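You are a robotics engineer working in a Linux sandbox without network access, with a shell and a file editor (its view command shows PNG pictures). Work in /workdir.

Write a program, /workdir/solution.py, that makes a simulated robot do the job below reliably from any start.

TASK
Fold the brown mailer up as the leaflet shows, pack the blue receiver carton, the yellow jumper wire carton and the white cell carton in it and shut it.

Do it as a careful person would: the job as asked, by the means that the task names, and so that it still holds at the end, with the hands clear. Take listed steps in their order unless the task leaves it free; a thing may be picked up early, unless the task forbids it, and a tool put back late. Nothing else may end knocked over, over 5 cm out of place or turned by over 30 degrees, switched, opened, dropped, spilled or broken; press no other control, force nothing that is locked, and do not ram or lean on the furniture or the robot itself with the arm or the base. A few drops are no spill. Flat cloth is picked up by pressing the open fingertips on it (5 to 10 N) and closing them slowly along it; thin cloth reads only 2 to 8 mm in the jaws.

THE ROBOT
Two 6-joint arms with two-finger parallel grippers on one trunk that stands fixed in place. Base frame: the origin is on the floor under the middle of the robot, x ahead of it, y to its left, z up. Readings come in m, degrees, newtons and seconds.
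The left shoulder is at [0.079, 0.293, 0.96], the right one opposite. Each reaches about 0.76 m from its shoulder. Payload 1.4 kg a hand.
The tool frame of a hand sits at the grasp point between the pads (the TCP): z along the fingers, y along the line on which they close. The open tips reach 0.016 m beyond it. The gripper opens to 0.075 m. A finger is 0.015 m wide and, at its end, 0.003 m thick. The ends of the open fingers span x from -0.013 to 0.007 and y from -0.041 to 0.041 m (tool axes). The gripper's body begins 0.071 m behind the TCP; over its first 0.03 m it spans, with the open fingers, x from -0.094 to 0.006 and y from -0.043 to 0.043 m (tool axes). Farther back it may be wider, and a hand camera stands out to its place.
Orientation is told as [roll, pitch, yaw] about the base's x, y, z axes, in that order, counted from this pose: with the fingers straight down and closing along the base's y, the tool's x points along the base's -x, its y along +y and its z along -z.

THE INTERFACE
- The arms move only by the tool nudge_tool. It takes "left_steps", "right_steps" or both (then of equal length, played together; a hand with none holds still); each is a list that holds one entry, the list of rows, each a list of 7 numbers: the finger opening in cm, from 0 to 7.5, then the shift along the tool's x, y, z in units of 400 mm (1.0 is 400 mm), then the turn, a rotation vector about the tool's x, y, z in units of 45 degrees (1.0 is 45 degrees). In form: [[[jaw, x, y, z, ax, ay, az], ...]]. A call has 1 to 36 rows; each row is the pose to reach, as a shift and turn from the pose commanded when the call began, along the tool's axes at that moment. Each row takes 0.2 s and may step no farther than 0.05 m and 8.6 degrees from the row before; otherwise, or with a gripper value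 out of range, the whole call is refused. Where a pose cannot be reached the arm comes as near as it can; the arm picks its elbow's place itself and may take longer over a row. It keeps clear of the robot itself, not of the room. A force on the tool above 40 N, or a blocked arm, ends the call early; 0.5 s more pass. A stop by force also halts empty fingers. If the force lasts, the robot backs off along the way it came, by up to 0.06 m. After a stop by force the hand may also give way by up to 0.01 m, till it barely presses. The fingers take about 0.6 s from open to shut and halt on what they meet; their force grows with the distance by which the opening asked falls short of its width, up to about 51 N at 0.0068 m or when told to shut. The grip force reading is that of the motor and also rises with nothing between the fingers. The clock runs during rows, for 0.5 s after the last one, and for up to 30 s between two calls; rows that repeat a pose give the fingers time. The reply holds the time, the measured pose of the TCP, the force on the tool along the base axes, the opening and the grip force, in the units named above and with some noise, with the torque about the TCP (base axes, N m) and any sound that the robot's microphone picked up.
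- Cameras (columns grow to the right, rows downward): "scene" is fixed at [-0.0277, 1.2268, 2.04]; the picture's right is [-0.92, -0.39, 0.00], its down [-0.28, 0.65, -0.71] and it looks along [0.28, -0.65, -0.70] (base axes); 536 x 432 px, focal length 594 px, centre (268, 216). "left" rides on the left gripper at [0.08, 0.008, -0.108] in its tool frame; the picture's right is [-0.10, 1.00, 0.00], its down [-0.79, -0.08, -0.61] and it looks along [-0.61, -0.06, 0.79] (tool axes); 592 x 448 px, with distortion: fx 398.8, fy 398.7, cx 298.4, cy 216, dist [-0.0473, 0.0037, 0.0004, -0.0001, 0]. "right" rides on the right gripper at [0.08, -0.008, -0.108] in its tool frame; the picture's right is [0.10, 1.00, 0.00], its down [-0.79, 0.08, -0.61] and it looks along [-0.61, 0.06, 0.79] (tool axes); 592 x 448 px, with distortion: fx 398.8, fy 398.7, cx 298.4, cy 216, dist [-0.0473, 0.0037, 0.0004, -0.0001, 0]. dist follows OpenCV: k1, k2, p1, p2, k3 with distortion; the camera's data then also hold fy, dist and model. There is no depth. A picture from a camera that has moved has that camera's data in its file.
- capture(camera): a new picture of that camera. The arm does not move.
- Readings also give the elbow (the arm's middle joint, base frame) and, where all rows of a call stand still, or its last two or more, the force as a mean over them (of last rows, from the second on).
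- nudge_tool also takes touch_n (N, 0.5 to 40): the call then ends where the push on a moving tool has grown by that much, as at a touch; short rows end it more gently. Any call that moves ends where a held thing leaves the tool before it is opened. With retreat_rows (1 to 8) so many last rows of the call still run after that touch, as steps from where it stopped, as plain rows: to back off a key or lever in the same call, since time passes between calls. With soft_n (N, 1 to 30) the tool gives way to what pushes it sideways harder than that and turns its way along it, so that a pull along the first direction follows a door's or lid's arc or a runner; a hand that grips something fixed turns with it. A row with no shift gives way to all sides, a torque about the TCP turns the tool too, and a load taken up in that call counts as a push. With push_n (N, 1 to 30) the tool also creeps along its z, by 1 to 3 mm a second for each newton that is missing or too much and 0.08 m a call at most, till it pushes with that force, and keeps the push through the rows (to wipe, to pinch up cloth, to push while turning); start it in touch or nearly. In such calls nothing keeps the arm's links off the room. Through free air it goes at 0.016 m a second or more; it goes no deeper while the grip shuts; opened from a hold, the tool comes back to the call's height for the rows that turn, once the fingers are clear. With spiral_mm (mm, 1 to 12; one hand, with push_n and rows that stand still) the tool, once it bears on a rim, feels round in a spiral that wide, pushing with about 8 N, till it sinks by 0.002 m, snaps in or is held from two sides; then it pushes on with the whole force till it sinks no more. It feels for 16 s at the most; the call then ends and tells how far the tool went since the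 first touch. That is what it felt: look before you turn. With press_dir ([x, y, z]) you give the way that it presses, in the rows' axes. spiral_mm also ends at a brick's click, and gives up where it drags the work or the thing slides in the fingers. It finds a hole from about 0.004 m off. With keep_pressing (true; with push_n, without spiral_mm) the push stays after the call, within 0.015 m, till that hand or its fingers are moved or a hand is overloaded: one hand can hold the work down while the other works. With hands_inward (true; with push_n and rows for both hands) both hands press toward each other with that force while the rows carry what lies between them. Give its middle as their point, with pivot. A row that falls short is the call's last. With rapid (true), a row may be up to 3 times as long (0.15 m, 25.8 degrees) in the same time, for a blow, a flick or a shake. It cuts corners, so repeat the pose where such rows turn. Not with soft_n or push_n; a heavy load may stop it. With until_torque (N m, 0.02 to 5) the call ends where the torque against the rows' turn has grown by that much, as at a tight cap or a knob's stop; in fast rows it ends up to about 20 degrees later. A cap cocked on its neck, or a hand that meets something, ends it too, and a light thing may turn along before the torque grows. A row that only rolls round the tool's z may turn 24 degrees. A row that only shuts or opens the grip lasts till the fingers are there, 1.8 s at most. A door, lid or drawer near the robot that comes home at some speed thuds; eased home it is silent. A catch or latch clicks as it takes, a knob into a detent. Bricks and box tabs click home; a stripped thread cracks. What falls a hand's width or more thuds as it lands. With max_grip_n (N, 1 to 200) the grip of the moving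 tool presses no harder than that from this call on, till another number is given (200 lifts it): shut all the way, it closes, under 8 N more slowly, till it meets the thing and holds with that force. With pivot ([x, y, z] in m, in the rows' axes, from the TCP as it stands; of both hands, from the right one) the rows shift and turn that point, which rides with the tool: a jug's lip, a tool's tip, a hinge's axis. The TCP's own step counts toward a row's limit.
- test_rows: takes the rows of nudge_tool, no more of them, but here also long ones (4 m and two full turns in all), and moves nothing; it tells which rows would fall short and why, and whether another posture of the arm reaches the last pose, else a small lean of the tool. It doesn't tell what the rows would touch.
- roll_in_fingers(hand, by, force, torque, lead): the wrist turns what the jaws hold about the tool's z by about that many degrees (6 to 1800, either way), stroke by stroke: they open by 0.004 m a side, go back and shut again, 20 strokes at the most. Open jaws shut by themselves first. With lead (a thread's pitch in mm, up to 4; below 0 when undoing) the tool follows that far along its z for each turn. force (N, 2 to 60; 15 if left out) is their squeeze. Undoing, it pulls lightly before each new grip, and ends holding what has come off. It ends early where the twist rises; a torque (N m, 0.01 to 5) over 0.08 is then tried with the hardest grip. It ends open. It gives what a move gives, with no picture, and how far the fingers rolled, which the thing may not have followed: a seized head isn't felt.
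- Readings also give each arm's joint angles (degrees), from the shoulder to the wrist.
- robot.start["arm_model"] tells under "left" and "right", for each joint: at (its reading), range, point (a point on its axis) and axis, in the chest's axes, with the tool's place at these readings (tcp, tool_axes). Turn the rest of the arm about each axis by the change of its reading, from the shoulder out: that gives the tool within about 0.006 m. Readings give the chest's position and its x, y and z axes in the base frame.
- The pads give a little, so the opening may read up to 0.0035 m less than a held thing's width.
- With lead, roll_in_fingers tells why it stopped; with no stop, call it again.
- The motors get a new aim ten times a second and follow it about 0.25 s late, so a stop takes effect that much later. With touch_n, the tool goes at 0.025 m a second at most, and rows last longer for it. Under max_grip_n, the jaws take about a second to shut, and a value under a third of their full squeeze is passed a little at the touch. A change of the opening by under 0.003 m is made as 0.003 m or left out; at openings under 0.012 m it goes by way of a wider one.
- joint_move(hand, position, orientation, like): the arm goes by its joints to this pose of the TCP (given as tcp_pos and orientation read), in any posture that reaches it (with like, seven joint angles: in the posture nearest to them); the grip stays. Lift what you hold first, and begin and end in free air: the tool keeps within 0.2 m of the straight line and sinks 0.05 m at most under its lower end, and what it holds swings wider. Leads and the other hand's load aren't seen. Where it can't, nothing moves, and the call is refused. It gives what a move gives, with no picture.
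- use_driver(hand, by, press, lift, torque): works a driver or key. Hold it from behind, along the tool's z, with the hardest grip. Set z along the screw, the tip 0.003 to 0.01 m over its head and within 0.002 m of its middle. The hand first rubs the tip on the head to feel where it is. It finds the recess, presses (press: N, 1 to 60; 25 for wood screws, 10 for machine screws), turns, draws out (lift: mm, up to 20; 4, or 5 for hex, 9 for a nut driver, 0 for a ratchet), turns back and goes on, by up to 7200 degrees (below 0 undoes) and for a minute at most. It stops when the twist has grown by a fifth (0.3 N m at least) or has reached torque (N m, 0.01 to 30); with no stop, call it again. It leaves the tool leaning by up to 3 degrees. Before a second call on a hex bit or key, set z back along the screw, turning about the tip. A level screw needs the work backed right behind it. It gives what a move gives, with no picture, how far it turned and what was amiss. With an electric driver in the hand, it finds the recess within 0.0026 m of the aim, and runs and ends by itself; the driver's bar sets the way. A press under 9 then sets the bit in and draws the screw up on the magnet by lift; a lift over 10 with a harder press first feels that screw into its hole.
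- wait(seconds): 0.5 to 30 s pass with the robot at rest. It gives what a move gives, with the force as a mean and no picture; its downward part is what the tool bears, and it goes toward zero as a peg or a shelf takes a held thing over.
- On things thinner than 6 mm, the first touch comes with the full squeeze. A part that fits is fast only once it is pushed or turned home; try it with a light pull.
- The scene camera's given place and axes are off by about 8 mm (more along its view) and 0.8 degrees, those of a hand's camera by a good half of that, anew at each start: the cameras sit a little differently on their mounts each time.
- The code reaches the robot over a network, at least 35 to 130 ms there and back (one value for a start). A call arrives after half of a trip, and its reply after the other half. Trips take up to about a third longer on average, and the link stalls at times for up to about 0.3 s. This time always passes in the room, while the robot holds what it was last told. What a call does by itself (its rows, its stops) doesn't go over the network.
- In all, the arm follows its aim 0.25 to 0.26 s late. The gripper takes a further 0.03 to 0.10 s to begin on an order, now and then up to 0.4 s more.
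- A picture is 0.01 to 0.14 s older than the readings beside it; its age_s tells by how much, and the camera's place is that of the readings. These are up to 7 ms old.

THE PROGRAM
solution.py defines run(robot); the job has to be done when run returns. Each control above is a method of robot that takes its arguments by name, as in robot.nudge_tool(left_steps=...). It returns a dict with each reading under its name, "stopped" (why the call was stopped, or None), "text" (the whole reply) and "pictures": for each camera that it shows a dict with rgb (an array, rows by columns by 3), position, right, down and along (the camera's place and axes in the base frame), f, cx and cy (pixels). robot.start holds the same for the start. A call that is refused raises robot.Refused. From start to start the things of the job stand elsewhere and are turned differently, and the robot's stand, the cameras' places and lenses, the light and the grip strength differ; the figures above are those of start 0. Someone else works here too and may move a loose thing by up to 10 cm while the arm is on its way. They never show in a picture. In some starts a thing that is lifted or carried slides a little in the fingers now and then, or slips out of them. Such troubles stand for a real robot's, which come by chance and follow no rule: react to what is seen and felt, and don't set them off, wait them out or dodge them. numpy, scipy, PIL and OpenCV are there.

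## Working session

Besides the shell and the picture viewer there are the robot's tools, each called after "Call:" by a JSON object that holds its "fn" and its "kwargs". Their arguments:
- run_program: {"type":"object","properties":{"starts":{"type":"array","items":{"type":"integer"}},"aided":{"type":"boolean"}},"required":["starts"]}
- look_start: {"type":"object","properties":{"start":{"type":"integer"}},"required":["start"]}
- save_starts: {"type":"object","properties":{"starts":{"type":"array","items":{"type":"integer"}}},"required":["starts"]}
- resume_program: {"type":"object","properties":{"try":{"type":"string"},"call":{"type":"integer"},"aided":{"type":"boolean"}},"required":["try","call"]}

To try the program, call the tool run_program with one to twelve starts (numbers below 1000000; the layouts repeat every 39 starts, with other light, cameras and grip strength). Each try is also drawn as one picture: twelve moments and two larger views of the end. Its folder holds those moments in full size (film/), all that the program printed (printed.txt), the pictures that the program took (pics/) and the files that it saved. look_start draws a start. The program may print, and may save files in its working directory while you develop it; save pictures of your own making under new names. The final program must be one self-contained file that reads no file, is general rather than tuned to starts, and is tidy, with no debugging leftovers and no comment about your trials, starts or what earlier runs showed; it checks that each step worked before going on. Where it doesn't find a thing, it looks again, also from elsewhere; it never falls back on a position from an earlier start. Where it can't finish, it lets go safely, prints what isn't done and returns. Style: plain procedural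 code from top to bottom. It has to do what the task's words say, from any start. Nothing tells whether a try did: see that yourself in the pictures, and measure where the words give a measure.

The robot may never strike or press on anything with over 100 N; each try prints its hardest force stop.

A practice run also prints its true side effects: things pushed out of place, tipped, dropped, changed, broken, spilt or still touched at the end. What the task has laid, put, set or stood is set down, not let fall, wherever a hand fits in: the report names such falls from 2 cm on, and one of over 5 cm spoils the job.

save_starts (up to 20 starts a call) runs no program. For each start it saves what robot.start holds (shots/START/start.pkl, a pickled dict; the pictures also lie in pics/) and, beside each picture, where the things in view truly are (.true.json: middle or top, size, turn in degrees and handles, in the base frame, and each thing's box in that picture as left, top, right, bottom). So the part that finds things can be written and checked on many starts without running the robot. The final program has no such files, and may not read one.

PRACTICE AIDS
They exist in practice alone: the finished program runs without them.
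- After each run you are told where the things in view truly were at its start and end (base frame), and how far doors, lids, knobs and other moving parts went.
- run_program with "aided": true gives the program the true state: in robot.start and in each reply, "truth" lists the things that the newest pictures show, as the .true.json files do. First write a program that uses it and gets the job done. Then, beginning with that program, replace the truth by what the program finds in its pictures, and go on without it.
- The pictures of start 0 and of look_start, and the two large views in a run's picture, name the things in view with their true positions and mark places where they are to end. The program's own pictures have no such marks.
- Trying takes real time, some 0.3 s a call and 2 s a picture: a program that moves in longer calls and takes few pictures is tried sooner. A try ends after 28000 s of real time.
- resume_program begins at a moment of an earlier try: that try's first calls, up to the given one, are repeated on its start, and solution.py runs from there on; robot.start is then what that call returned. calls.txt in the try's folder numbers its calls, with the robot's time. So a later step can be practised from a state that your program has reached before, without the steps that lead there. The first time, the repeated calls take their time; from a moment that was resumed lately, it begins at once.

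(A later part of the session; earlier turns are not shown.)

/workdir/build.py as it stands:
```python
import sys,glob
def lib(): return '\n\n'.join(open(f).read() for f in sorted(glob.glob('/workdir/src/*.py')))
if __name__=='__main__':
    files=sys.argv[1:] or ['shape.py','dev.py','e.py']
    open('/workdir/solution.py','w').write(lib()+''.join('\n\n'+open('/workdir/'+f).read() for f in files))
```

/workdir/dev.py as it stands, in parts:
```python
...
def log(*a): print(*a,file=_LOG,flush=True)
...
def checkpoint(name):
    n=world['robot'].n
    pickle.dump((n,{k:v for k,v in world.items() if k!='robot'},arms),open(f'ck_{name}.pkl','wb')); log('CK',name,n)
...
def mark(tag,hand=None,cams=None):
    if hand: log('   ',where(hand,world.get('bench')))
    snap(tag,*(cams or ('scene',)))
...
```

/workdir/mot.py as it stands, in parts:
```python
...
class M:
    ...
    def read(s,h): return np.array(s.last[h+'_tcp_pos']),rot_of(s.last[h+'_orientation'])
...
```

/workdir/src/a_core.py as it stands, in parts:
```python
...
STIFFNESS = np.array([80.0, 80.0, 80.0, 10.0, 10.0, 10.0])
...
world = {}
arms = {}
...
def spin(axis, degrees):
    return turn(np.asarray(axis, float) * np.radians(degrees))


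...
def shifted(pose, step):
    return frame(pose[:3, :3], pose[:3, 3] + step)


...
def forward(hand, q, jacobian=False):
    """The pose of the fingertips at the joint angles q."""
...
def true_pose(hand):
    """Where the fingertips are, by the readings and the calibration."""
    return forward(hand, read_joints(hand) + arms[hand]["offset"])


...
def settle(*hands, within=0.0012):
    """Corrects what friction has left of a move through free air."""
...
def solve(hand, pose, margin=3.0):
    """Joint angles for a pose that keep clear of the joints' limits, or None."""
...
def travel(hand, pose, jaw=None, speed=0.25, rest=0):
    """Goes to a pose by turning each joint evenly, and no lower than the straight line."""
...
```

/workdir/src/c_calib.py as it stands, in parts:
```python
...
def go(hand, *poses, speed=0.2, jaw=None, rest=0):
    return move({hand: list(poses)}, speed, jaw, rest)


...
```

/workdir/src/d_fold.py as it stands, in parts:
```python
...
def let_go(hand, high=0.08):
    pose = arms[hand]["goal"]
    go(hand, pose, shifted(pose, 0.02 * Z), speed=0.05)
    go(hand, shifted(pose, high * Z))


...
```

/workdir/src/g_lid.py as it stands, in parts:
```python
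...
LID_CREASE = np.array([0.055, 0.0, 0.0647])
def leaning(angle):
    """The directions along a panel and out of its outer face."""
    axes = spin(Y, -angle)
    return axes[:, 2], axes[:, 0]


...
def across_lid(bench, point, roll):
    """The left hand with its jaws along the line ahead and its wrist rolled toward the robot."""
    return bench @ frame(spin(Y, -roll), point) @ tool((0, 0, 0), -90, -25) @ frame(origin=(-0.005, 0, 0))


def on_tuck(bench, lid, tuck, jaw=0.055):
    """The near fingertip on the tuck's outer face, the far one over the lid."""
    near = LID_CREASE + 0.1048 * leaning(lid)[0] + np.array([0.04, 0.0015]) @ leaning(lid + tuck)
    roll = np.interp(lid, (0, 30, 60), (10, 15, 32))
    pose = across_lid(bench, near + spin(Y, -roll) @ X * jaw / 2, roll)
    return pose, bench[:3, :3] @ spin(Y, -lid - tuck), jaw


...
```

```bash
cd /workdir; cat dev.py shape.py e.py off.py l.sh last.sh mont.py crop.py; ls runs | tail -5; ls runs/055_start2 runs/055_start2/film runs/055_start2/pics | head -80
```

```text
# ---- development helpers (not part of the final program)
import pickle,os,sys,time as _time,traceback
np.set_printoptions(precision=4,suppress=True,linewidth=200)
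_LOG=open('log.txt','a')
def log(*a): print(*a,file=_LOG,flush=True)
class Proxy:
    def __init__(s,robot,n=0): s.r=robot;s.n=n;s.start=robot.start;s.Refused=robot.Refused;s.truth={}
    def __getattr__(s,name):
        f=getattr(s.r,name)
        def call(**k):
            s.n+=1; r=f(**k)
            for t in r.get('truth') or []: s.truth[t['name']]=dict(t,n=s.n)
            x=[l for l in r['text'].split('\n') if not l.startswith(('time_s','left_','right_','chest','taken','left joints allow','right joints allow'))]
            if (x or r.get('stopped')) and name!='test_rows': log('  !',s.n,r.get('stopped') or '',' / '.join(x)[:300])
            return r
        return call
def checkpoint(name):
    n=world['robot'].n
    pickle.dump((n,{k:v for k,v in world.items() if k!='robot'},arms),open(f'ck_{name}.pkl','wb')); log('CK',name,n)
def restore(robot,run,name):
    import glob
    n,w,a=pickle.load(open(glob.glob(f'/workdir/runs/{run:03d}_*/ck_{name}.pkl')[0],'rb'))
    world.update(w);arms.update(a);world['robot']=Proxy(robot,n);world.setdefault('clicks',0)
    for v in arms.values(): v['force']=np.r_[v['force'],np.zeros(6-len(v['force']))]
_SN=[0]
def snap(tag,*cams):
    out=[]
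    for c in cams or ('scene',):
        v=take(c);_SN[0]+=1;out.append(v)
        cv2.imwrite(f's{_SN[0]:03d}_{tag}_{c[0]}.png',v['rgb'][:,:,::-1]); pickle.dump(v,open(f's{_SN[0]:03d}.pkl','wb'))
    log(tag,angles()); return out
def angles():
    T=world['robot'].truth; n=world['robot'].n
    s=' '.join(''.join(w[0] for w in k.split()[2:])+('d' if k.endswith('lid') else '')+('g' if k.endswith('wing') else '')+'=%.0f'%t['now'] for k,t in sorted(T.items()) if 'now' in t and t['n']>n-4 and abs(t['now'])>0.6)
    m=T.get('brown mailer')
    return s+(f" | {m['centre']} {m['yaw']} t{m['tilt']}" if m else '')
def where(hand,B=None):
    p=true_pose(hand); g=arms[hand]['goal']
    if B is not None: p=np.linalg.inv(B)@p; g=np.linalg.inv(B)@g
    return f"{hand[0]} at {np.round(p[:3,3]*1000,1)} goal {np.round(g[:3,3]*1000,1)} dq {np.round(np.degrees(inverse(hand,arms[hand]['sent'],arms[hand]['q'])[0]-read_joints(hand)),1)} F {world['reply'][hand+'_contact_force']}"
def test(paths):
    to_tcp=frame(origin=-TIP);steps={}
    for hand,poses in paths.items():
        back=np.linalg.inv(arms[hand]['sent']@to_tcp);rows=[]
        for pose in poses:
            q=inverse(hand,pose,arms[hand]['q'])[0]; step=back@forward(hand,q-arms[hand]['offset'])@to_tcp
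            rows.append(np.r_[100*arms[hand]['jaw'],step[:3,3]/0.4,turn_of(step[:3,:3])/np.radians(45)].tolist())
        steps[hand+'_steps']=[rows]
    return world['robot'].test_rows(**steps)['text']
def low(hand,pose,jaw): return (place(pose,grippts(hand,jaw))[:,2].min()-TABLE)*1000
_move=move
def move(paths,speed=0.15,jaw=None,rest=0,**o):
    for hand,poses in paths.items():
        j=jaw.get(hand) if isinstance(jaw,dict) else jaw; j=arms[hand]['jaw'] if j is None else j
        for k,p in enumerate(poses):
            p=p[0] if isinstance(p,tuple) else p
            z=low(hand,p,max(j,arms[hand]['jaw']) if k==0 else j)
            if z<-2.5: log(f'  ?? {hand} stop {k} is {z:.0f} mm under the table')
    ok=_move(paths,speed,jaw,rest,**o)
    c=clearance(read_joints('left')+arms['left']['offset'],arms['left']['jaw'],read_joints('right')+arms['right']['offset'],arms['right']['jaw'])
    if c[0]<0.008: log(f'  ?? arms {c[0]*1000:.0f} mm apart {c[1]} {c[2]}')
    if not ok and not o: raise Unfinished('stopped')
    return ok
def mark(tag,hand=None,cams=None):
    if hand: log('   ',where(hand,world.get('bench')))
    snap(tag,*(cams or ('scene',)))
def true_box():
    m=world['robot'].truth['brown mailer']; T=flat_frame(*m['centre'][:2],np.radians(m['yaw']))
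    return world['corr']@T
def trace(hand,force,lag):
    B=np.linalg.inv(world['bench']); log(f'    f={force:.1f} lag={lag*1000:.1f}',np.round((B@true_pose(hand))[:3,3]*1000),np.round((B@arms[hand]['goal'])[:3,3]*1000))
def true_carton(name):
    t=[v for k,v in world['robot'].truth.items() if k.startswith(name)][0]
    return world['corr']@flat_frame(*t['centre'][:2],np.radians(t['yaw']+90))
def cartons():
    B=np.linalg.inv(bench_of(true_box()))
    for n in CARTONS:
        t=[v for k,v in world['robot'].truth.items() if k.startswith(n)][0]; c=B@true_carton(n)
        log('   ',n,np.round(c[:2,3]*1000),round(np.degrees(heading(c))),t['centre'][2],t['tilt'],'age',world['robot'].n-t['n'])
# offline shape model of the arms (needs the library's names)
from scipy.spatial import cKDTree
PROF=np.array([(0,-5,2),(13,-16,4),(25,-27,6),(35,-36,9.5),(50,-50,16),(60,-63,21),(66,-78,24),(71,-94,26),(88,-94,26)])/1000
def boxpts(lo,hi,s=0.008):
    g=[np.linspace(a,b,max(2,int(np.ceil((b-a)/s))+1)) for a,b in zip(lo,hi)]
    P=np.stack(np.meshgrid(*g,indexing='ij'),-1).reshape(-1,3)
    return P[((P==lo)|(P==hi)).any(1)]
def cylpts(c,axis,r,a,b,s=0.01):
    axis=unit(axis);u=unit(np.cross(axis,X if abs(axis[0])<0.9 else Y));v=np.cross(axis,u);out=[]
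    for t in np.linspace(a,b,max(2,int(abs(b-a)/s)+1)):
        for rr in ([r] if a<t<b else np.linspace(r,0.003,3)):
            w=np.linspace(0,2*np.pi,max(4,int(2*np.pi*rr/s)),endpoint=False); out.append(c+t*axis+rr*(np.outer(np.cos(w),u)+np.outer(np.sin(w),v)))
    return np.vstack(out)
def fingerpts(s=0.004):
    out=[]
    for h in np.arange(0,0.0881,s):
        xb=np.interp(h,PROF[:,0],PROF[:,1]);t=np.interp(h,PROF[:,0],PROF[:,2])
        for x in np.linspace(xb,0.0065,int((0.0065-xb)/(s*1.5))+2):
            for y in (np.linspace(0,t,int(t/s)+2) if x in(xb,0.0065) else (0,t)): out.append((x,y,-h))
    return np.array(out)
FP=fingerpts()
BODY=np.vstack([boxpts((-0.094,-0.043,-0.107),(0.008,0.043,-0.083)),cylpts(np.array([-0.044,0,0]),Z,0.029,-0.205,-0.107),boxpts((-0.092,-0.015,-0.13),(-0.072,0.015,-0.107))])
def campts(hand): 
    y=-0.008*SIDE[hand]; return np.vstack([boxpts((-0.016,y-0.004,-0.143),(0.08,y+0.004,-0.135)),boxpts((0.072,y-0.014,-0.152),(0.104,y+0.014,-0.12))])
def grippts(hand,jaw,parts=False):
    d={'f-':(FP+(0,jaw/2,0))*(1,-1,1),'f+':FP+(0,jaw/2,0),'body':BODY,'cam':campts(hand)}
    return d if parts else np.vstack(list(d.values()))
def chain(hand,q):
    arm=arms[hand];axes,origin=np.eye(3),np.zeros(3);P=[];L=[]
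    for i in range(6):
        p,l=arm['point'][i],arm['axis'][i];P.append(axes@p+origin);L.append(axes@l)
        axes=axes@turn(l*(q[i]-arm['at'][i]));origin=P[-1]-axes@p
    return np.array(P),np.array(L),frame(axes,origin)@arm['home']
def armpts(hand,q,jaw):
    P,L,T=chain(hand,q); d={k:place(T,v) for k,v in grippts(hand,jaw,True).items()}
    w5=place(T,(-0.044,0,-0.185))
    d['m5']=cylpts(w5,P[4]-w5,0.033,0.03,0.10); d['m4']=cylpts(P[3],L[3],0.032,-0.036,0.036)
    up=np.cross(L[2],unit(P[3]-P[2]))
    d['fore']=cylpts(P[3],P[2]-P[3],0.034,0.0,np.linalg.norm(P[3]-P[2]),0.015)
    d['upper']=cylpts(P[1],P[2]-P[1],0.036,0.0,np.linalg.norm(P[2]-P[1])+0.03,0.02)
    return d
def clearance(ql,jl,qr,jr):
    A=armpts('left',ql,jl);Bq=armpts('right',qr,jr)
    la=np.concatenate([[k]*len(v) for k,v in A.items()]);lb=np.concatenate([[k]*len(v) for k,v in Bq.items()])
    d,i=cKDTree(np.vstack(list(Bq.values()))).query(np.vstack(list(A.values())),distance_upper_bound=0.12);k=d.argmin()
    return (d[k],la[k],lb[i[k]]) if d[k]<1 else (0.12,'','')
def ik(hand,pose):
    b=np.radians(bearing(hand,pose[:3,3])); best=None
    for q6 in (0,1.5,-1.5):
        q,m=inverse(hand,pose,np.array([b,0.6,1.6,0.9,1.57,q6]))
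        if m<1e-4: return q
    return None
def panel_dist(P,box,angles):
    out={}
    for name,T in panel_poses(box,angles).items():
        if name is None: continue
        L=(P-T[:3,3])@T[:3,:3]; C=PANELS[name][3]; a=C; b=np.roll(C,-1,0); d=b-a
        t=np.clip(((L[:,None,:2]-a)*d).sum(-1)/((d*d).sum(-1)+1e-12),0,1); e=np.linalg.norm(L[:,None,:2]-a-t[...,None]*d,axis=-1).min(1)
        cross=((a[:,1]>L[:,None,1])!=(b[:,1]>L[:,None,1]))&(L[:,None,0]<a[:,0]+(L[:,None,1]-a[:,1])*d[:,0]/(d[:,1]+1e-12))
        e=np.where(cross.sum(1)%2==1,0,e); h=np.abs(L[:,2]-0.0015)-0.0015
        D=np.where(e>0,np.hypot(e,np.maximum(h,0)),h); out[name]=(D.min(),D.argmin())
    return out
def near(hand,pose,jaw,box,angles,within=0.012,other=None):
    q=ik(hand,pose)
    if q is None: return 'UNREACHABLE'
    d=armpts(hand,q,jaw); d.pop('upper'); P=np.vstack(list(d.values())); lab=np.concatenate([[k]*len(v) for k,v in d.items()]); Lp=place(np.linalg.inv(pose),P)
    s=' '.join(f"{n}:{v*1000:.0f}({lab[i]}{-Lp[i,2]*1000:.0f})" for n,(v,i) in panel_dist(P,box,angles).items() if v<within)
    if P[:,2].min()<TABLE+within: s+=f' table:{(P[:,2].min()-TABLE)*1000:.0f}({lab[P[:,2].argmin()]})'
    lo=P[P[:,2]<0.9]
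    if len(lo) and lo[:,0].min()<0.19: s+=f' shelf x={lo[:,0].min():.3f}'
    m=np.degrees(np.minimum(q-arms[hand]['range'][:,0],arms[hand]['range'][:,1]-q))
    if m.min()<12: s+=f' J{m.argmin()+1} margin {m.min():.0f}'
    if other is not None:
        oh='left' if hand=='right' else 'right'; qo=ik(oh,other)
        c=clearance(q,jaw,qo,0) if hand=='left' else clearance(qo,0,q,jaw)
        if c[0]<0.05: s+=f' ARMS {c[0]*1000:.0f} {c[1]}/{c[2]}'
    return s
def look():
    snap('x'); world['bench']=bench_of(true_box()); return world['bench']
def run(robot):
    restore(robot,54,'held'); go('right',(arms['right']['goal'],-16*Z),rest=2); bench=look()
    shut_lid(bench); leave('right'); travel('left',park_pose('left')); travel('right',park_pose('right')); snap('end'); world['robot'].wait(seconds=30); snap('end')
import build,types
exec(build.lib())
from truth import truth,start
np.set_printoptions(precision=2,suppress=True,linewidth=200)
def begin(s):
    d=start(s); world.clear(); arms.clear(); set_up(types.SimpleNamespace(start=d)); return {n:view_of(n,d['pictures'][n]) for n in d['pictures']}
import pickle,re
exec(open('/workdir/shape.py').read())
def ck(run,name):
    import glob
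    n,w,a=pickle.load(open(glob.glob(f'/workdir/runs/{run:03d}_*/ck_{name}.pkl')[0],'rb')); world.update(w); arms.update(a)
def marg(hand,P):
    q=solve(hand,P,0)
    if q is None: return '  -  '
    m=np.degrees(np.minimum(q-arms[hand]['range'][:,0],arms[hand]['range'][:,1]-q)); return '%2.0f J%d'%(m.min(),m.argmin()+1)
BOXED={'front':89,'back':89}
for s in '+-': BOXED.update({'front ear'+s:90,'back ear'+s:90,'outer'+s:90,'top'+s:80,'inner'+s:100})
#!/bin/bash
N=${N:-300} W=${W:-170} ./last.sh "$@" | sed -E 's/(lbe|lfe|rbe|rfe|low|row|liw|riw|lwt|rwt)=[0-9]+ //g; s/ dq \[.*//'
#!/bin/bash
# usage: last.sh [cols scale [glob]]
d=$(ls -d /workdir/runs/* | tail -1); echo $d; cat $d/log.txt | cut -c1-${W:-220} | tail -${N:-70}; tail -8 $d/printed.txt | cut -c1-200
[ -n "$1" ] && python3 /workdir/mont.py $1 $2 $(ls $d/${3:-s*.png})
import sys,glob
from PIL import Image,ImageDraw
def mont(files,out,cols=4,sc=0.75,rot=False):
    ims=[Image.open(f).convert('RGB') for f in files]
    w=int(max(i.width for i in ims)*sc);h=int(max(i.height for i in ims)*sc)
    rows=(len(ims)+cols-1)//cols
    W=Image.new('RGB',(w*min(cols,len(ims)),h*rows))
    for k,(i,f) in enumerate(zip(ims,files)):
        i=i.resize((int(i.width*sc),int(i.height*sc)),Image.LANCZOS)
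        ImageDraw.Draw(i).text((3,3),f.split('/')[-1][:-4],fill=(255,255,0))
        W.paste(i,((k%cols)*w,(k//cols)*h))
    W.save(out)
if __name__=='__main__':
    mont(sys.argv[3:],'/workdir/v/a.png',int(sys.argv[1]),float(sys.argv[2]))
import sys,glob
from PIL import Image,ImageDraw
# crop.py run x0 y0 x1 y1 zoom cols pattern...
run=glob.glob(f'/workdir/runs/{int(sys.argv[1]):03d}_*')[0]; box=tuple(map(int,sys.argv[2:6])); z=float(sys.argv[6]); cols=int(sys.argv[7])
fs=[f for p in sys.argv[8:] for f in sorted(glob.glob(run+'/'+p))]
w,h=int((box[2]-box[0])*z),int((box[3]-box[1])*z); W=Image.new('RGB',(w*min(cols,len(fs)),h*((len(fs)+cols-1)//cols)))
for k,f in enumerate(fs):
    i=Image.open(f).convert('RGB').crop(box).resize((w,h),Image.LANCZOS); ImageDraw.Draw(i).text((3,3),f.split('/')[-1][:-4],fill=(255,255,0)); W.paste(i,((k%cols)*w,(k//cols)*h))
W.save('/workdir/v/a.png')
051_start2
052_start2
053_start2
054_start2
055_start2
runs/055_start2:
calls.txt
ck_entered.pkl
film
film.png
log.txt
pics
printed.txt
s001.pkl
s001_x_s.png
s002.pkl
s002_l2_s.png
s003.pkl
s003_l6_s.png
s004.pkl
s004_l11_s.png
s005.pkl
s005_l17_s.png
s006.pkl
s006_l23_s.png
s007.pkl
s007_l29_s.png
s008.pkl
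s008_l35_s.png
s009.pkl
s009_l41_s.png
s010.pkl
s010_l47_s.png
s011.pkl
s011_l53_s.png
s012.pkl
s012_l58_s.png
s013.pkl
s013_l63_s.png
s014.pkl
s014_l64_s.png
s015.pkl
s015_l68_s.png
s016.pkl
s016_l73_s.png
solution.py

runs/055_start2/film:
00_695s.png
01_771s.png
02_867s.png
03_899s.png
04_906s.png
05_909s.png
06_912s.png
07_915s.png
08_917s.png
09_919s.png
10_923s.png
11_927s.png

runs/055_start2/pics:
619_scene.json
619_scene.png
621_scene.json
621_scene.png
626_scene.json
626_scene.png
628_scene.json
628_scene.png
630_scene.json
630_scene.png
632_scene.json
632_scene.png
634_scene.json
634_scene.png
636_scene.json
636_scene.png
638_scene.json
638_scene.png
640_scene.json
640_scene.png
642_scene.json
642_scene.png
644_scene.json
```

```bash
cd /workdir; ./l.sh; python3 crop.py 55 170 110 370 290 2 4 's00[1468]*.png' 's009*.png' 's01[0135]*.png' | head
```

```text
/workdir/runs/055_start2
x bw=91 fw=90 llwg=98 ld=1 rlwg=86 tf=44 | [0.453, 0.119, 0.741] -87.0 t0
    f= [-1. -0. -0.] lag [ 2.6 -2.7  2.1]
l2 bw=91 fw=90 llwg=98 ld=6 rlwg=86 tf=50 | [0.453, 0.119, 0.741] -87.0 t0
    f= [-0.8 -0.1  0.3] lag [-1.  -2.5  1.3]
l6 bw=91 fw=90 llwg=98 ld=10 rlwg=86 tf=54 | [0.453, 0.119, 0.741] -87.0 t0
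    f= [-0.9 -0.3  0.3] lag [-4.8 -2.6  2.8]
l11 bw=91 fw=90 llwg=98 ld=14 rlwg=86 tf=62 | [0.453, 0.119, 0.741] -87.0 t0
    f= [-1.4 -0.6  0.4] lag [-4.7 -2.5  1.6]
l17 bw=91 fw=90 llwg=98 ld=20 rlwg=86 tf=72 | [0.453, 0.119, 0.741] -87.0 t0
    f= [-2.1 -1.   0.3] lag [-5.6 -2.6  0.8]
l23 bw=91 fw=90 llwg=98 ld=27 rlwg=86 tf=81 | [0.453, 0.119, 0.741] -87.0 t0
    f= [-3.  -1.3  0.4] lag [-5.8 -3.2  0. ]
l29 bw=91 fw=90 llwg=98 ld=34 rlwg=88 tf=93 | [0.454, 0.119, 0.741] -87.0 t0
    f= [-4.  -1.8  0.5] lag [-4.6 -3.2 -1.1]
l35 bw=90 fw=90 llwg=98 ld=42 rlwg=88 tf=101 | [0.454, 0.119, 0.741] -87.0 t0
    f= [-4.7 -2.1  0.7] lag [1.4 2.4 7.9]
l41 bw=90 fw=90 llwg=98 ld=34 rlwg=87 tf=116 | [0.455, 0.119, 0.741] -87.0 t0
    f= [-4.9 -2.1  1.2] lag [0.3 3.  6.9]
l47 bw=90 fw=90 llwg=98 ld=38 rlwg=88 tf=116 | [0.455, 0.119, 0.741] -88.0 t0
    f= [-5.2 -2.   1.7] lag [1.  2.9 5.5]
l53 bw=90 fw=90 llwg=98 ld=36 rlwg=87 tf=114 | [0.46, 0.117, 0.741] -90.0 t0
    f= [-5.4 -2.   2.2] lag [14.   6.4 19.9]
l58 bw=90 fw=90 llwg=98 ld=32 rlwg=86 tf=116 | [0.46, 0.117, 0.741] -90.0 t0
    f= [-5.  -1.9  3.4] lag [16.2  6.5 20.5]
l63 bw=87 fw=90 llwg=98 ld=39 rlwg=87 tf=116 | [0.46, 0.117, 0.741] -90.0 t0
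CK entered 574
    f= [-2. -0. -0.] lag [-28.1   7.1   8. ]
l64 bw=91 fw=90 llwg=98 ld=36 rlwg=87 tf=116 | [0.46, 0.117, 0.741] -90.0 t0
    f= [-3.5  0.   0. ] lag [-31.6   5.5  17.1]
l68 bw=91 fw=90 llwg=98 ld=32 rlwg=87 tf=79 | [0.46, 0.117, 0.741] -90.0 t0
    f= [-5.1 -0.1  0.7] lag [-32.4   7.2  26.3]
l73 bw=91 fw=90 llwg=98 ld=28 rlwg=86 tf=77 | [0.459, 0.117, 0.741] -90.0 t0
  ! 581 stopped in row 3 (left hand): the arm was blocked; the commanded pose is now the measured one stops so far: 1 / stopped in row 3 (left hand): the arm was blocked;
  ! 582  stops so far: 1
    go(hand, (pose, axes @ force), speed=0.06, jaw=jaw, rest=1)
    ~~^^^^^^^^^^^^^^^^^^^^^^^^^^^^^^^^^^^^^^^^^^^^^^^^^^^^^^^^^
  File "solution.py", line 576, in go
    return move({hand: list(poses)}, speed, jaw, rest)
  File "solution.py", line 1208, in move
    if not ok and not o: raise Unfinished('stopped')
                         ^^^^^^^^^^^^^^^^^^^^^^^^^^^
<run_path>.Unfinished: stopped
```

View /workdir/v/a.png

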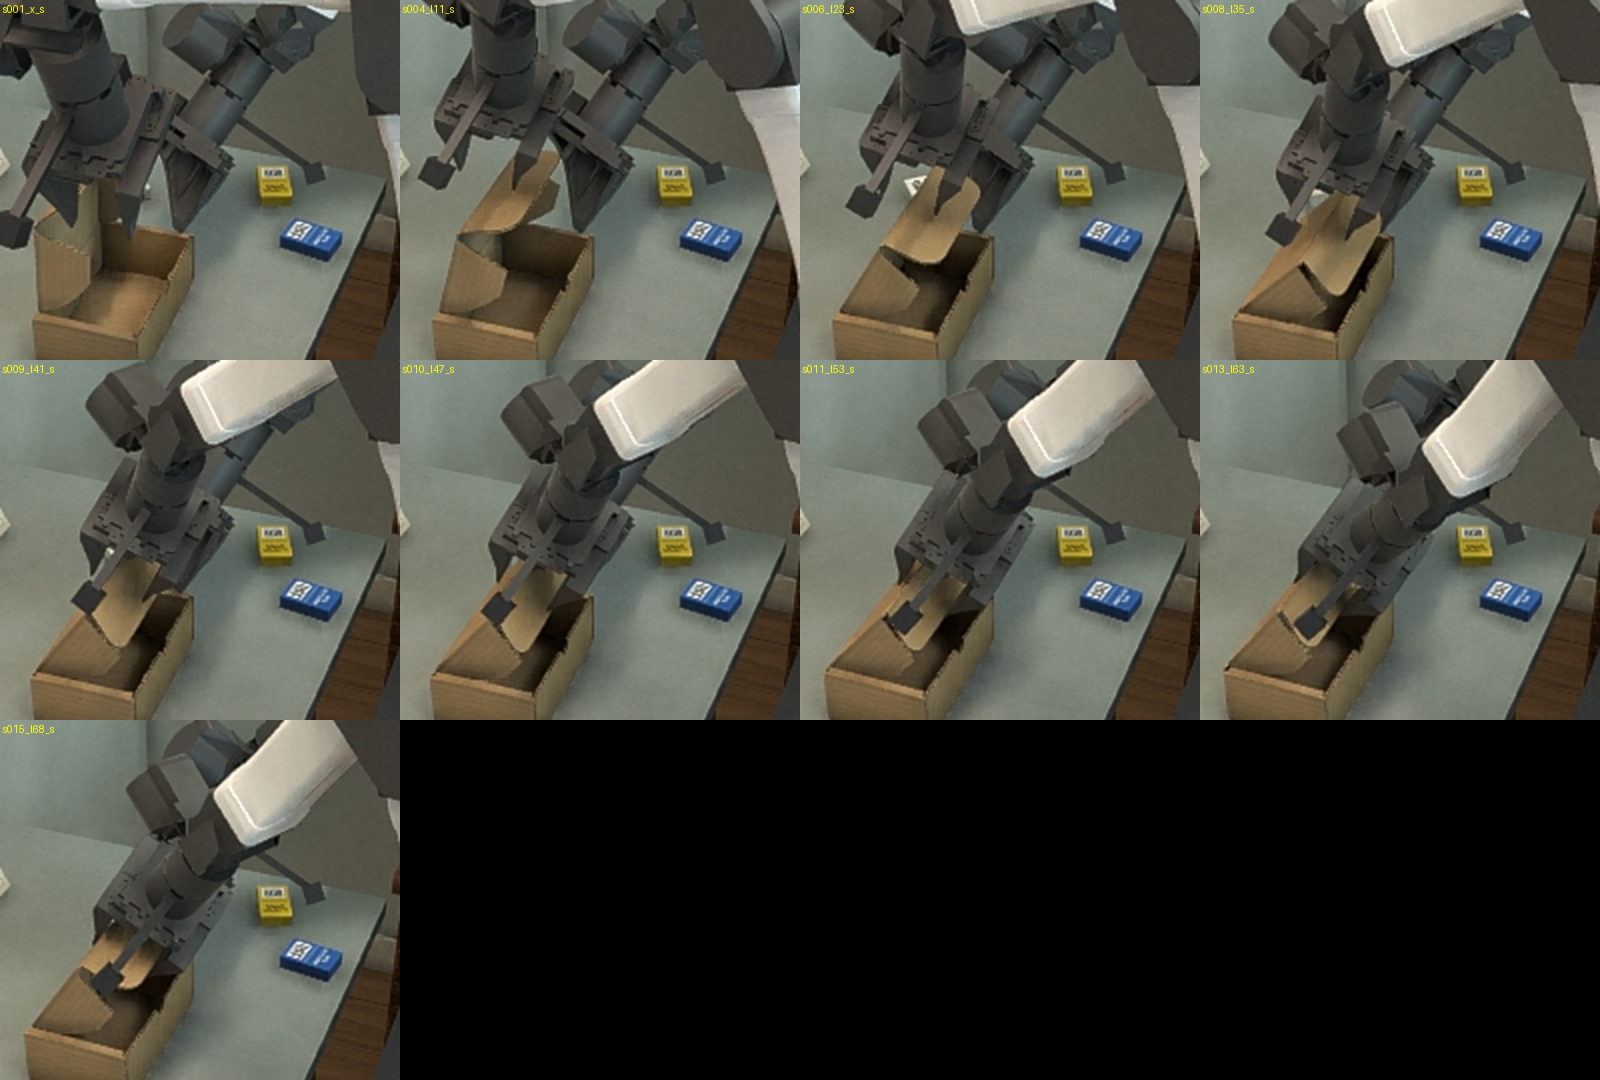

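```bash
cd /workdir; python3 - <<'E'
import re
s=open('src/g_lid.py').read()
a=s.index('def on_tuck'); 
new='''def on_corner(bench, lid, tuck, radius=0.04):
    """The near fingertip on the tuck, the far one on the lid; the pose, the force it takes and the opening."""
    near = LID_CREASE + 0.1048 * leaning(lid)[0] + np.array([radius, 0.0015]) @ leaning(lid + tuck)
    roll = np.interp(lid, (0, 35, 60), (8, 10, 32))
    jaw = (0.002 + radius * np.sin(np.radians(tuck))) / np.cos(np.radians(lid - roll))
    jaw += np.interp(tuck, (75, 100), (0.012, 0))
    pose = across_lid(bench, near + spin(Y, -roll) @ X * jaw / 2, roll)
    force = -np.interp(tuck, (50, 100), (0.5, 4.3)) * leaning(lid + tuck)[1] - np.interp(lid, (25, 45), (0, 2.4)) * leaning(lid)[1]
    return pose, bench[:3, :3] @ force, jaw


def on_lid(bench, lid, jaw, roll, radius=0.07):
    """The far fingertip on the lid."""
    far = LID_CREASE + np.array([radius, 0.0015]) @ leaning(lid)
    return across_lid(bench, far - spin(Y, -roll) @ X * jaw / 2, roll), -3.5 * bench[:3, :3] @ leaning(lid)[1], jaw


def steer(hand, stages, extra, plane, limit):
    """Follows stages (pose, force, opening), adding the force within a plane that keeps the tips on their way."""
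    for pose, force, jaw in stages:
        go(hand, (pose, force + extra), speed=0.06, jaw=jaw, rest=1)
        lag = (pose - true_pose(hand))[:3, 3]
        levers = forward(hand, arms[hand]["q"], True)[1][:3]
        log("    f=", np.round(force, 1), np.round(extra, 1), "lag", np.round(lag * 1000, 1), world["reply"][hand + "_grip_width"])
        extra = extra + 0.4 * np.linalg.solve(levers / STIFFNESS @ levers.T + 0.002 * np.eye(3), lag)
        extra -= plane * (extra @ plane)
        extra *= min(1, limit / np.linalg.norm(extra))
    return extra


def shut_lid(bench):
    hand = "left"
    first = on_corner(bench, 0, 45)[0]
    travel(hand, shifted(first, 0.04 * Z), 0.045)
    go(hand, shifted(first, 0.01 * Z), rest=1)
    settle(hand)
    extra = np.zeros(3)
    for lid, tuck in ((3, 55), (8, 65), (14, 75), (20, 85), (26, 94), (32, 102), (38, 108), (44, 112), (50, 113), (55, 113),
                      (60, 113), (65, 112)):
        extra = steer(hand, [on_corner(bench, lid, tuck)], extra, bench[:3, 1], 3)
        mark("l%d" % lid)
    checkpoint("entered")
    extra = np.zeros(3)
    for lid, jaw, roll in ((67, 0.05, 32), (70, 0.056, 25), (74, 0.06, 15), (79, 0.06, 8), (85, 0.06, 0), (90, 0.06, 0)):
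        extra = steer(hand, [on_lid(bench, lid, jaw, roll)], extra, bench[:3, 1], 8)
        mark("l%d" % lid)
    go(hand, (on_lid(bench, 90, 0.06, 0)[0], -12 * Z), rest=2)
    mark("pressed", hand)
    checkpoint("pressed")
    world["robot"].wait(seconds=30)
    let_go(hand)
    mark("shut", hand)
'''
open('src/g_lid.py','w').write(s[:a]+new)
E
python3 build.py
```

```text
(no output)
```

Call:
{"fn": "resume_program", "kwargs": {"try": "054_start2", "call": 545, "aided": true}}

```text
start 2: the program ran to its end; ended at 1007 s after 54 calls; force stops 0; side effects: none; picture: runs/056_start2/film.png
truly, at the start (base frame, m): brown mailer middle [0.432, 0.118, 0.741], turned -93.0 degrees; blue receiver carton middle [0.301, -0.089, 0.748], turned 82.0 degrees; brown mailer inside top [0.436, 0.118, 0.743], turned -93.0 degrees; yellow jumper wire carton middle [0.376, -0.183, 0.748], turned 23.0 degrees; white cell carton middle [0.542, -0.108, 0.749], turned 130.0 degrees; brown mailer front wall middle [0.347, 0.122, 0.741], turned to 0.0 degrees (shut 90.0, open 0.0); brown mailer right inner wall middle [0.423, -0.073, 0.741], turned to 0.0 degrees (shut 90.0, open 0.0); brown mailer left front ear middle [0.354, 0.233, 0.741], turned to -0.0 degrees (shut 90.0, open 0.0); brown mailer right front ear middle [0.343, 0.011, 0.741], turned to -0.0 degrees (shut 90.0, open 0.0); brown mailer right wall top middle [0.424, -0.039, 0.741], turned to 0.0 degrees (shut 90.0, open 0.0); brown mailer left outer wall middle [0.438, 0.24, 0.741], turned to -0.0 degrees (shut 90.0, open 0.0); brown mailer right outer wall middle [0.426, -0.004, 0.741], turned to -0.0 degrees (shut 90.0, open 0.0); brown mailer left wall top middle [0.44, 0.275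, 0.741], turned to 0.0 degrees (shut 90.0, open 0.0); brown mailer back wall middle [0.518, 0.114, 0.741], turned to -0.0 degrees (shut 90.0, open 0.0); brown mailer left inner wall middle [0.442, 0.309, 0.741], turned to 0.0 degrees (shut 90.0, open 0.0); brown mailer right back ear middle [0.511, 0.003, 0.741], turned to 0.0 degrees (shut 90.0, open 0.0)
truly, at the end (base frame, m): brown mailer middle [0.459, 0.118, 0.741], turned -90.0 degrees; blue receiver carton middle [0.301, -0.089, 0.748], turned 82.0 degrees; brown mailer inside top [0.463, 0.118, 0.743], turned -90.0 degrees; yellow jumper wire carton middle [0.376, -0.183, 0.748], turned 23.0 degrees; white cell carton middle [0.542, -0.108, 0.749], turned 130.0 degrees; brown mailer left wall top middle [0.459, 0.206, 0.805], turned to 78.6 degrees (shut 90.0, open 0.0); brown mailer left outer wall middle [0.459, 0.209, 0.773], turned to 89.7 degrees (shut 90.0, open 0.0); brown mailer left inner wall middle [0.459, 0.202, 0.775], turned to 100.7 degrees (shut 90.0, open 0.0); brown mailer left lid wing middle [0.46, 0.195, 0.779], turned to 97.9 degrees (shut 90.0, open 0.0); brown mailer front wall middle [0.405, 0.118, 0.773], turned to 89.4 degrees (shut 90.0, open 0.0); brown mailer tuck flap middle [0.408, 0.118, 0.772], turned to 88.1 degrees (shut 90.0, open 0.0); brown mailer lid middle [0.46, 0.118, 0.802], turned to 91.5 degrees (shut 90.0, open 0.0); steel parts dish middle [0.13, -0.67, 0.781], turned 180.0 degrees; brown mailer back wall middle [0.513, 0.119, 0.773], turned to 91.0 degrees (shut 90.0, open 0.0); brown mailer right front ear middle [0.429, 0.031, 0.772], turned to 89.5 degrees (shut 90.0, open 0.0); brown mailer right wall top middle [0.46, 0.031, 0.805], turned to 82.4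 degrees (shut 90.0, open 0.0)
truly, parts that move: brown mailer front wall turns from 90 (shut) to 0 (open) degrees: 0 at the start, 0 to 90.2 on the way, 89.4 at the end; brown mailer right inner wall turns from 90 (shut) to 0 (open) degrees: 0 at the start, 0 to 97.2 on the way, 96.9 at the end; brown mailer left front ear turns from 90 (shut) to 0 (open) degrees: -0 at the start, -0 to -0 on the way, -0 at the end; brown mailer right front ear turns from 90 (shut) to 0 (open) degrees: -0 at the start, -0 to 89.8 on the way, 89.5 at the end; brown mailer right wall top turns from 90 (shut) to 0 (open) degrees: 0 at the start, 0 to 82.4 on the way, 82.4 at the end; brown mailer left outer wall turns from 90 (shut) to 0 (open) degrees: -0 at the start, -0 to 89.7 on the way, 89.7 at the end; brown mailer right outer wall turns from 90 (shut) to 0 (open) degrees: -0 at the start, -0 to 90.3 on the way, 89.6 at the end; brown mailer left wall top turns from 90 (shut) to 0 (open) degrees: 0 at the start, 0 to 78.7 on the way, 78.6 at the end
```

```bash
cd /workdir; ./l.sh
```

```text
/workdir/runs/056_start2
x bw=91 fw=90 llwg=98 ld=1 rlwg=86 tf=44 | [0.453, 0.119, 0.741] -87.0 t0
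    f= [-0.5 -0.  -0.7] [0. 0. 0.] lag [ 1.1 -2.5  1.8] 0.045
l3 bw=91 fw=90 llwg=98 ld=5 rlwg=86 tf=54 | [0.453, 0.119, 0.741] -87.0 t0
    f= [-0.5 -0.  -1.6] [0.  0.  0.1] lag [ 1.6 -2.2  1.7] 0.0501
l8 bw=91 fw=90 llwg=98 ld=10 rlwg=86 tf=63 | [0.453, 0.119, 0.741] -87.0 t0
    f= [-0.  -0.  -2.4] [0.1 0.  0.2] lag [-0.2 -2.9 -0.6] 0.0531
l14 bw=91 fw=90 llwg=98 ld=15 rlwg=86 tf=71 | [0.453, 0.119, 0.741] -87.0 t0
    f= [ 0.8  0.1 -3.1] [0.  0.  0.1] lag [ 2.  -3.2 -1.2] 0.0501
l20 bw=91 fw=90 llwg=98 ld=22 rlwg=86 tf=79 | [0.453, 0.119, 0.741] -87.0 t0
    f= [ 1.8  0.1 -3.4] [ 0.2  0.  -0.1] lag [-1.1 -3.7 -3.4] 0.0471
l26 fw=90 llwg=98 ld=26 rlwg=87 tf=92 | [0.453, 0.119, 0.741] -87.0 t0
    f= [ 2.3  0.2 -3.5] [ 0.2  0.  -0.4] lag [-0.9 -4.1 -2.6] 0.0444
l32 fw=90 llwg=98 ld=33 rlwg=88 tf=103 | [0.453, 0.119, 0.741] -87.0 t0
    f= [ 2.3  0.2 -3.4] [ 0.2  0.  -0.7] lag [ 0.8 -3.9 -0.4] 0.0441
l38 fw=90 llwg=98 ld=36 rlwg=88 tf=111 | [0.454, 0.119, 0.741] -87.0 t0
    f= [ 2.3  0.2 -3.3] [ 0.2  0.  -0.9] lag [ 1.6 -4.3 -1.3] 0.0435
l44 fw=90 llwg=98 ld=42 rlwg=89 tf=115 | [0.454, 0.12, 0.741] -87.0 t0
    f= [ 2.6  0.2 -3.1] [ 0.4  0.  -1.1] lag [ 1.8 -4.7 -2. ] 0.0435
l50 fw=90 llwg=98 ld=47 rlwg=89 tf=116 | [0.454, 0.12, 0.741] -87.0 t0
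    f= [ 2.8  0.2 -2.9] [ 0.6  0.  -1.5] lag [ 1.5 -5.1 -1.6] 0.0438
l55 fw=90 llwg=98 ld=53 rlwg=89 tf=116 | [0.454, 0.12, 0.741] -87.0 t0
    f= [ 3.1  0.2 -2.6] [ 0.8  0.1 -1.9] lag [ 1.2 -5.8 -1.9] 0.0438
l60 fw=90 llwg=98 ld=58 rlwg=89 tf=116 | [0.454, 0.12, 0.741] -87.0 t0
    f= [ 3.3  0.2 -2.4] [ 1.   0.1 -2.3] lag [-0.1 -6.1  4.5] 0.0468
l65 fw=90 llwg=98 ld=71 rlwg=89 tf=106 | [0.46, 0.118, 0.741] -90.0 t0
CK entered 574
    f= [-1.4 -0.1 -3.2] [0. 0. 0.] lag [ 1.2 -4.3  2.3] 0.0501
l67 fw=90 llwg=98 ld=70 rlwg=89 tf=104 | [0.46, 0.118, 0.742] -90.0 t0
    f= [-1.2 -0.1 -3.3] [-0.  -0.   0.1] lag [ 1.9 -2.7  4.7] 0.0564
l70 fw=90 llwg=98 ld=74 rlwg=89 tf=102 | [0.459, 0.118, 0.742] -90.0 t0
    f= [-1.  -0.1 -3.4] [-0.1 -0.   0.4] lag [ 0.4 -2.5  3.3] 0.0606
l74 fw=90 llwg=98 ld=76 rlwg=89 tf=101 | [0.459, 0.118, 0.741] -90.0 t0
    f= [-0.7 -0.1 -3.4] [-0.2 -0.   0.7] lag [ 0.  -2.3  1.9] 0.0603
l79 fw=90 llwg=98 ld=80 rlwg=89 tf=98 | [0.459, 0.118, 0.741] -90.0 t0
    f= [-0.3 -0.  -3.5] [-0.3 -0.   0.8] lag [-0.6 -2.2  1.3] 0.0603
l85 fw=90 llwg=98 ld=85 rlwg=89 tf=94 | [0.459, 0.118, 0.741] -90.0 t0
    f= [-0.  -0.  -3.5] [-0.3 -0.   0.9] lag [-0.8 -2.   1.5] 0.0603
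l90 fw=89 llwg=98 ld=90 rlwg=89 tf=89 | [0.459, 0.118, 0.741] -90.0 t0
    l at [-44.6  -2.2  63.7] goal [-45.   -4.5  68.3]
pressed fw=89 llwg=98 ld=91 rlwg=89 tf=88 | [0.459, 0.118, 0.741] -90.0 t0
CK pressed 588
    l at [-33.5 -10.7 155.8] goal [-45.   -4.5 148.3]
shut bw=91 fw=89 llwg=98 ld=92 rlwg=89 tf=88 | [0.459, 0.118, 0.741] -90.0 t0
end bw=91 fw=89 llwg=98 ld=92 rlwg=89 tf=88 | [0.459, 0.118, 0.741] -90.0 t0
end bw=91 fw=89 llwg=98 ld=92 tf=88 | [0.459, 0.118, 0.741] -90.0 t0
```

```bash
cd /workdir; ls runs/056_start2/*.png | tail -3; python3 crop.py 56 170 110 370 290 2 4 's011*.png' 's01[23]*.png' 's023*.png'
```

```text
runs/056_start2/s021_shut_s.png
runs/056_start2/s022_end_s.png
runs/056_start2/s023_end_s.png
```

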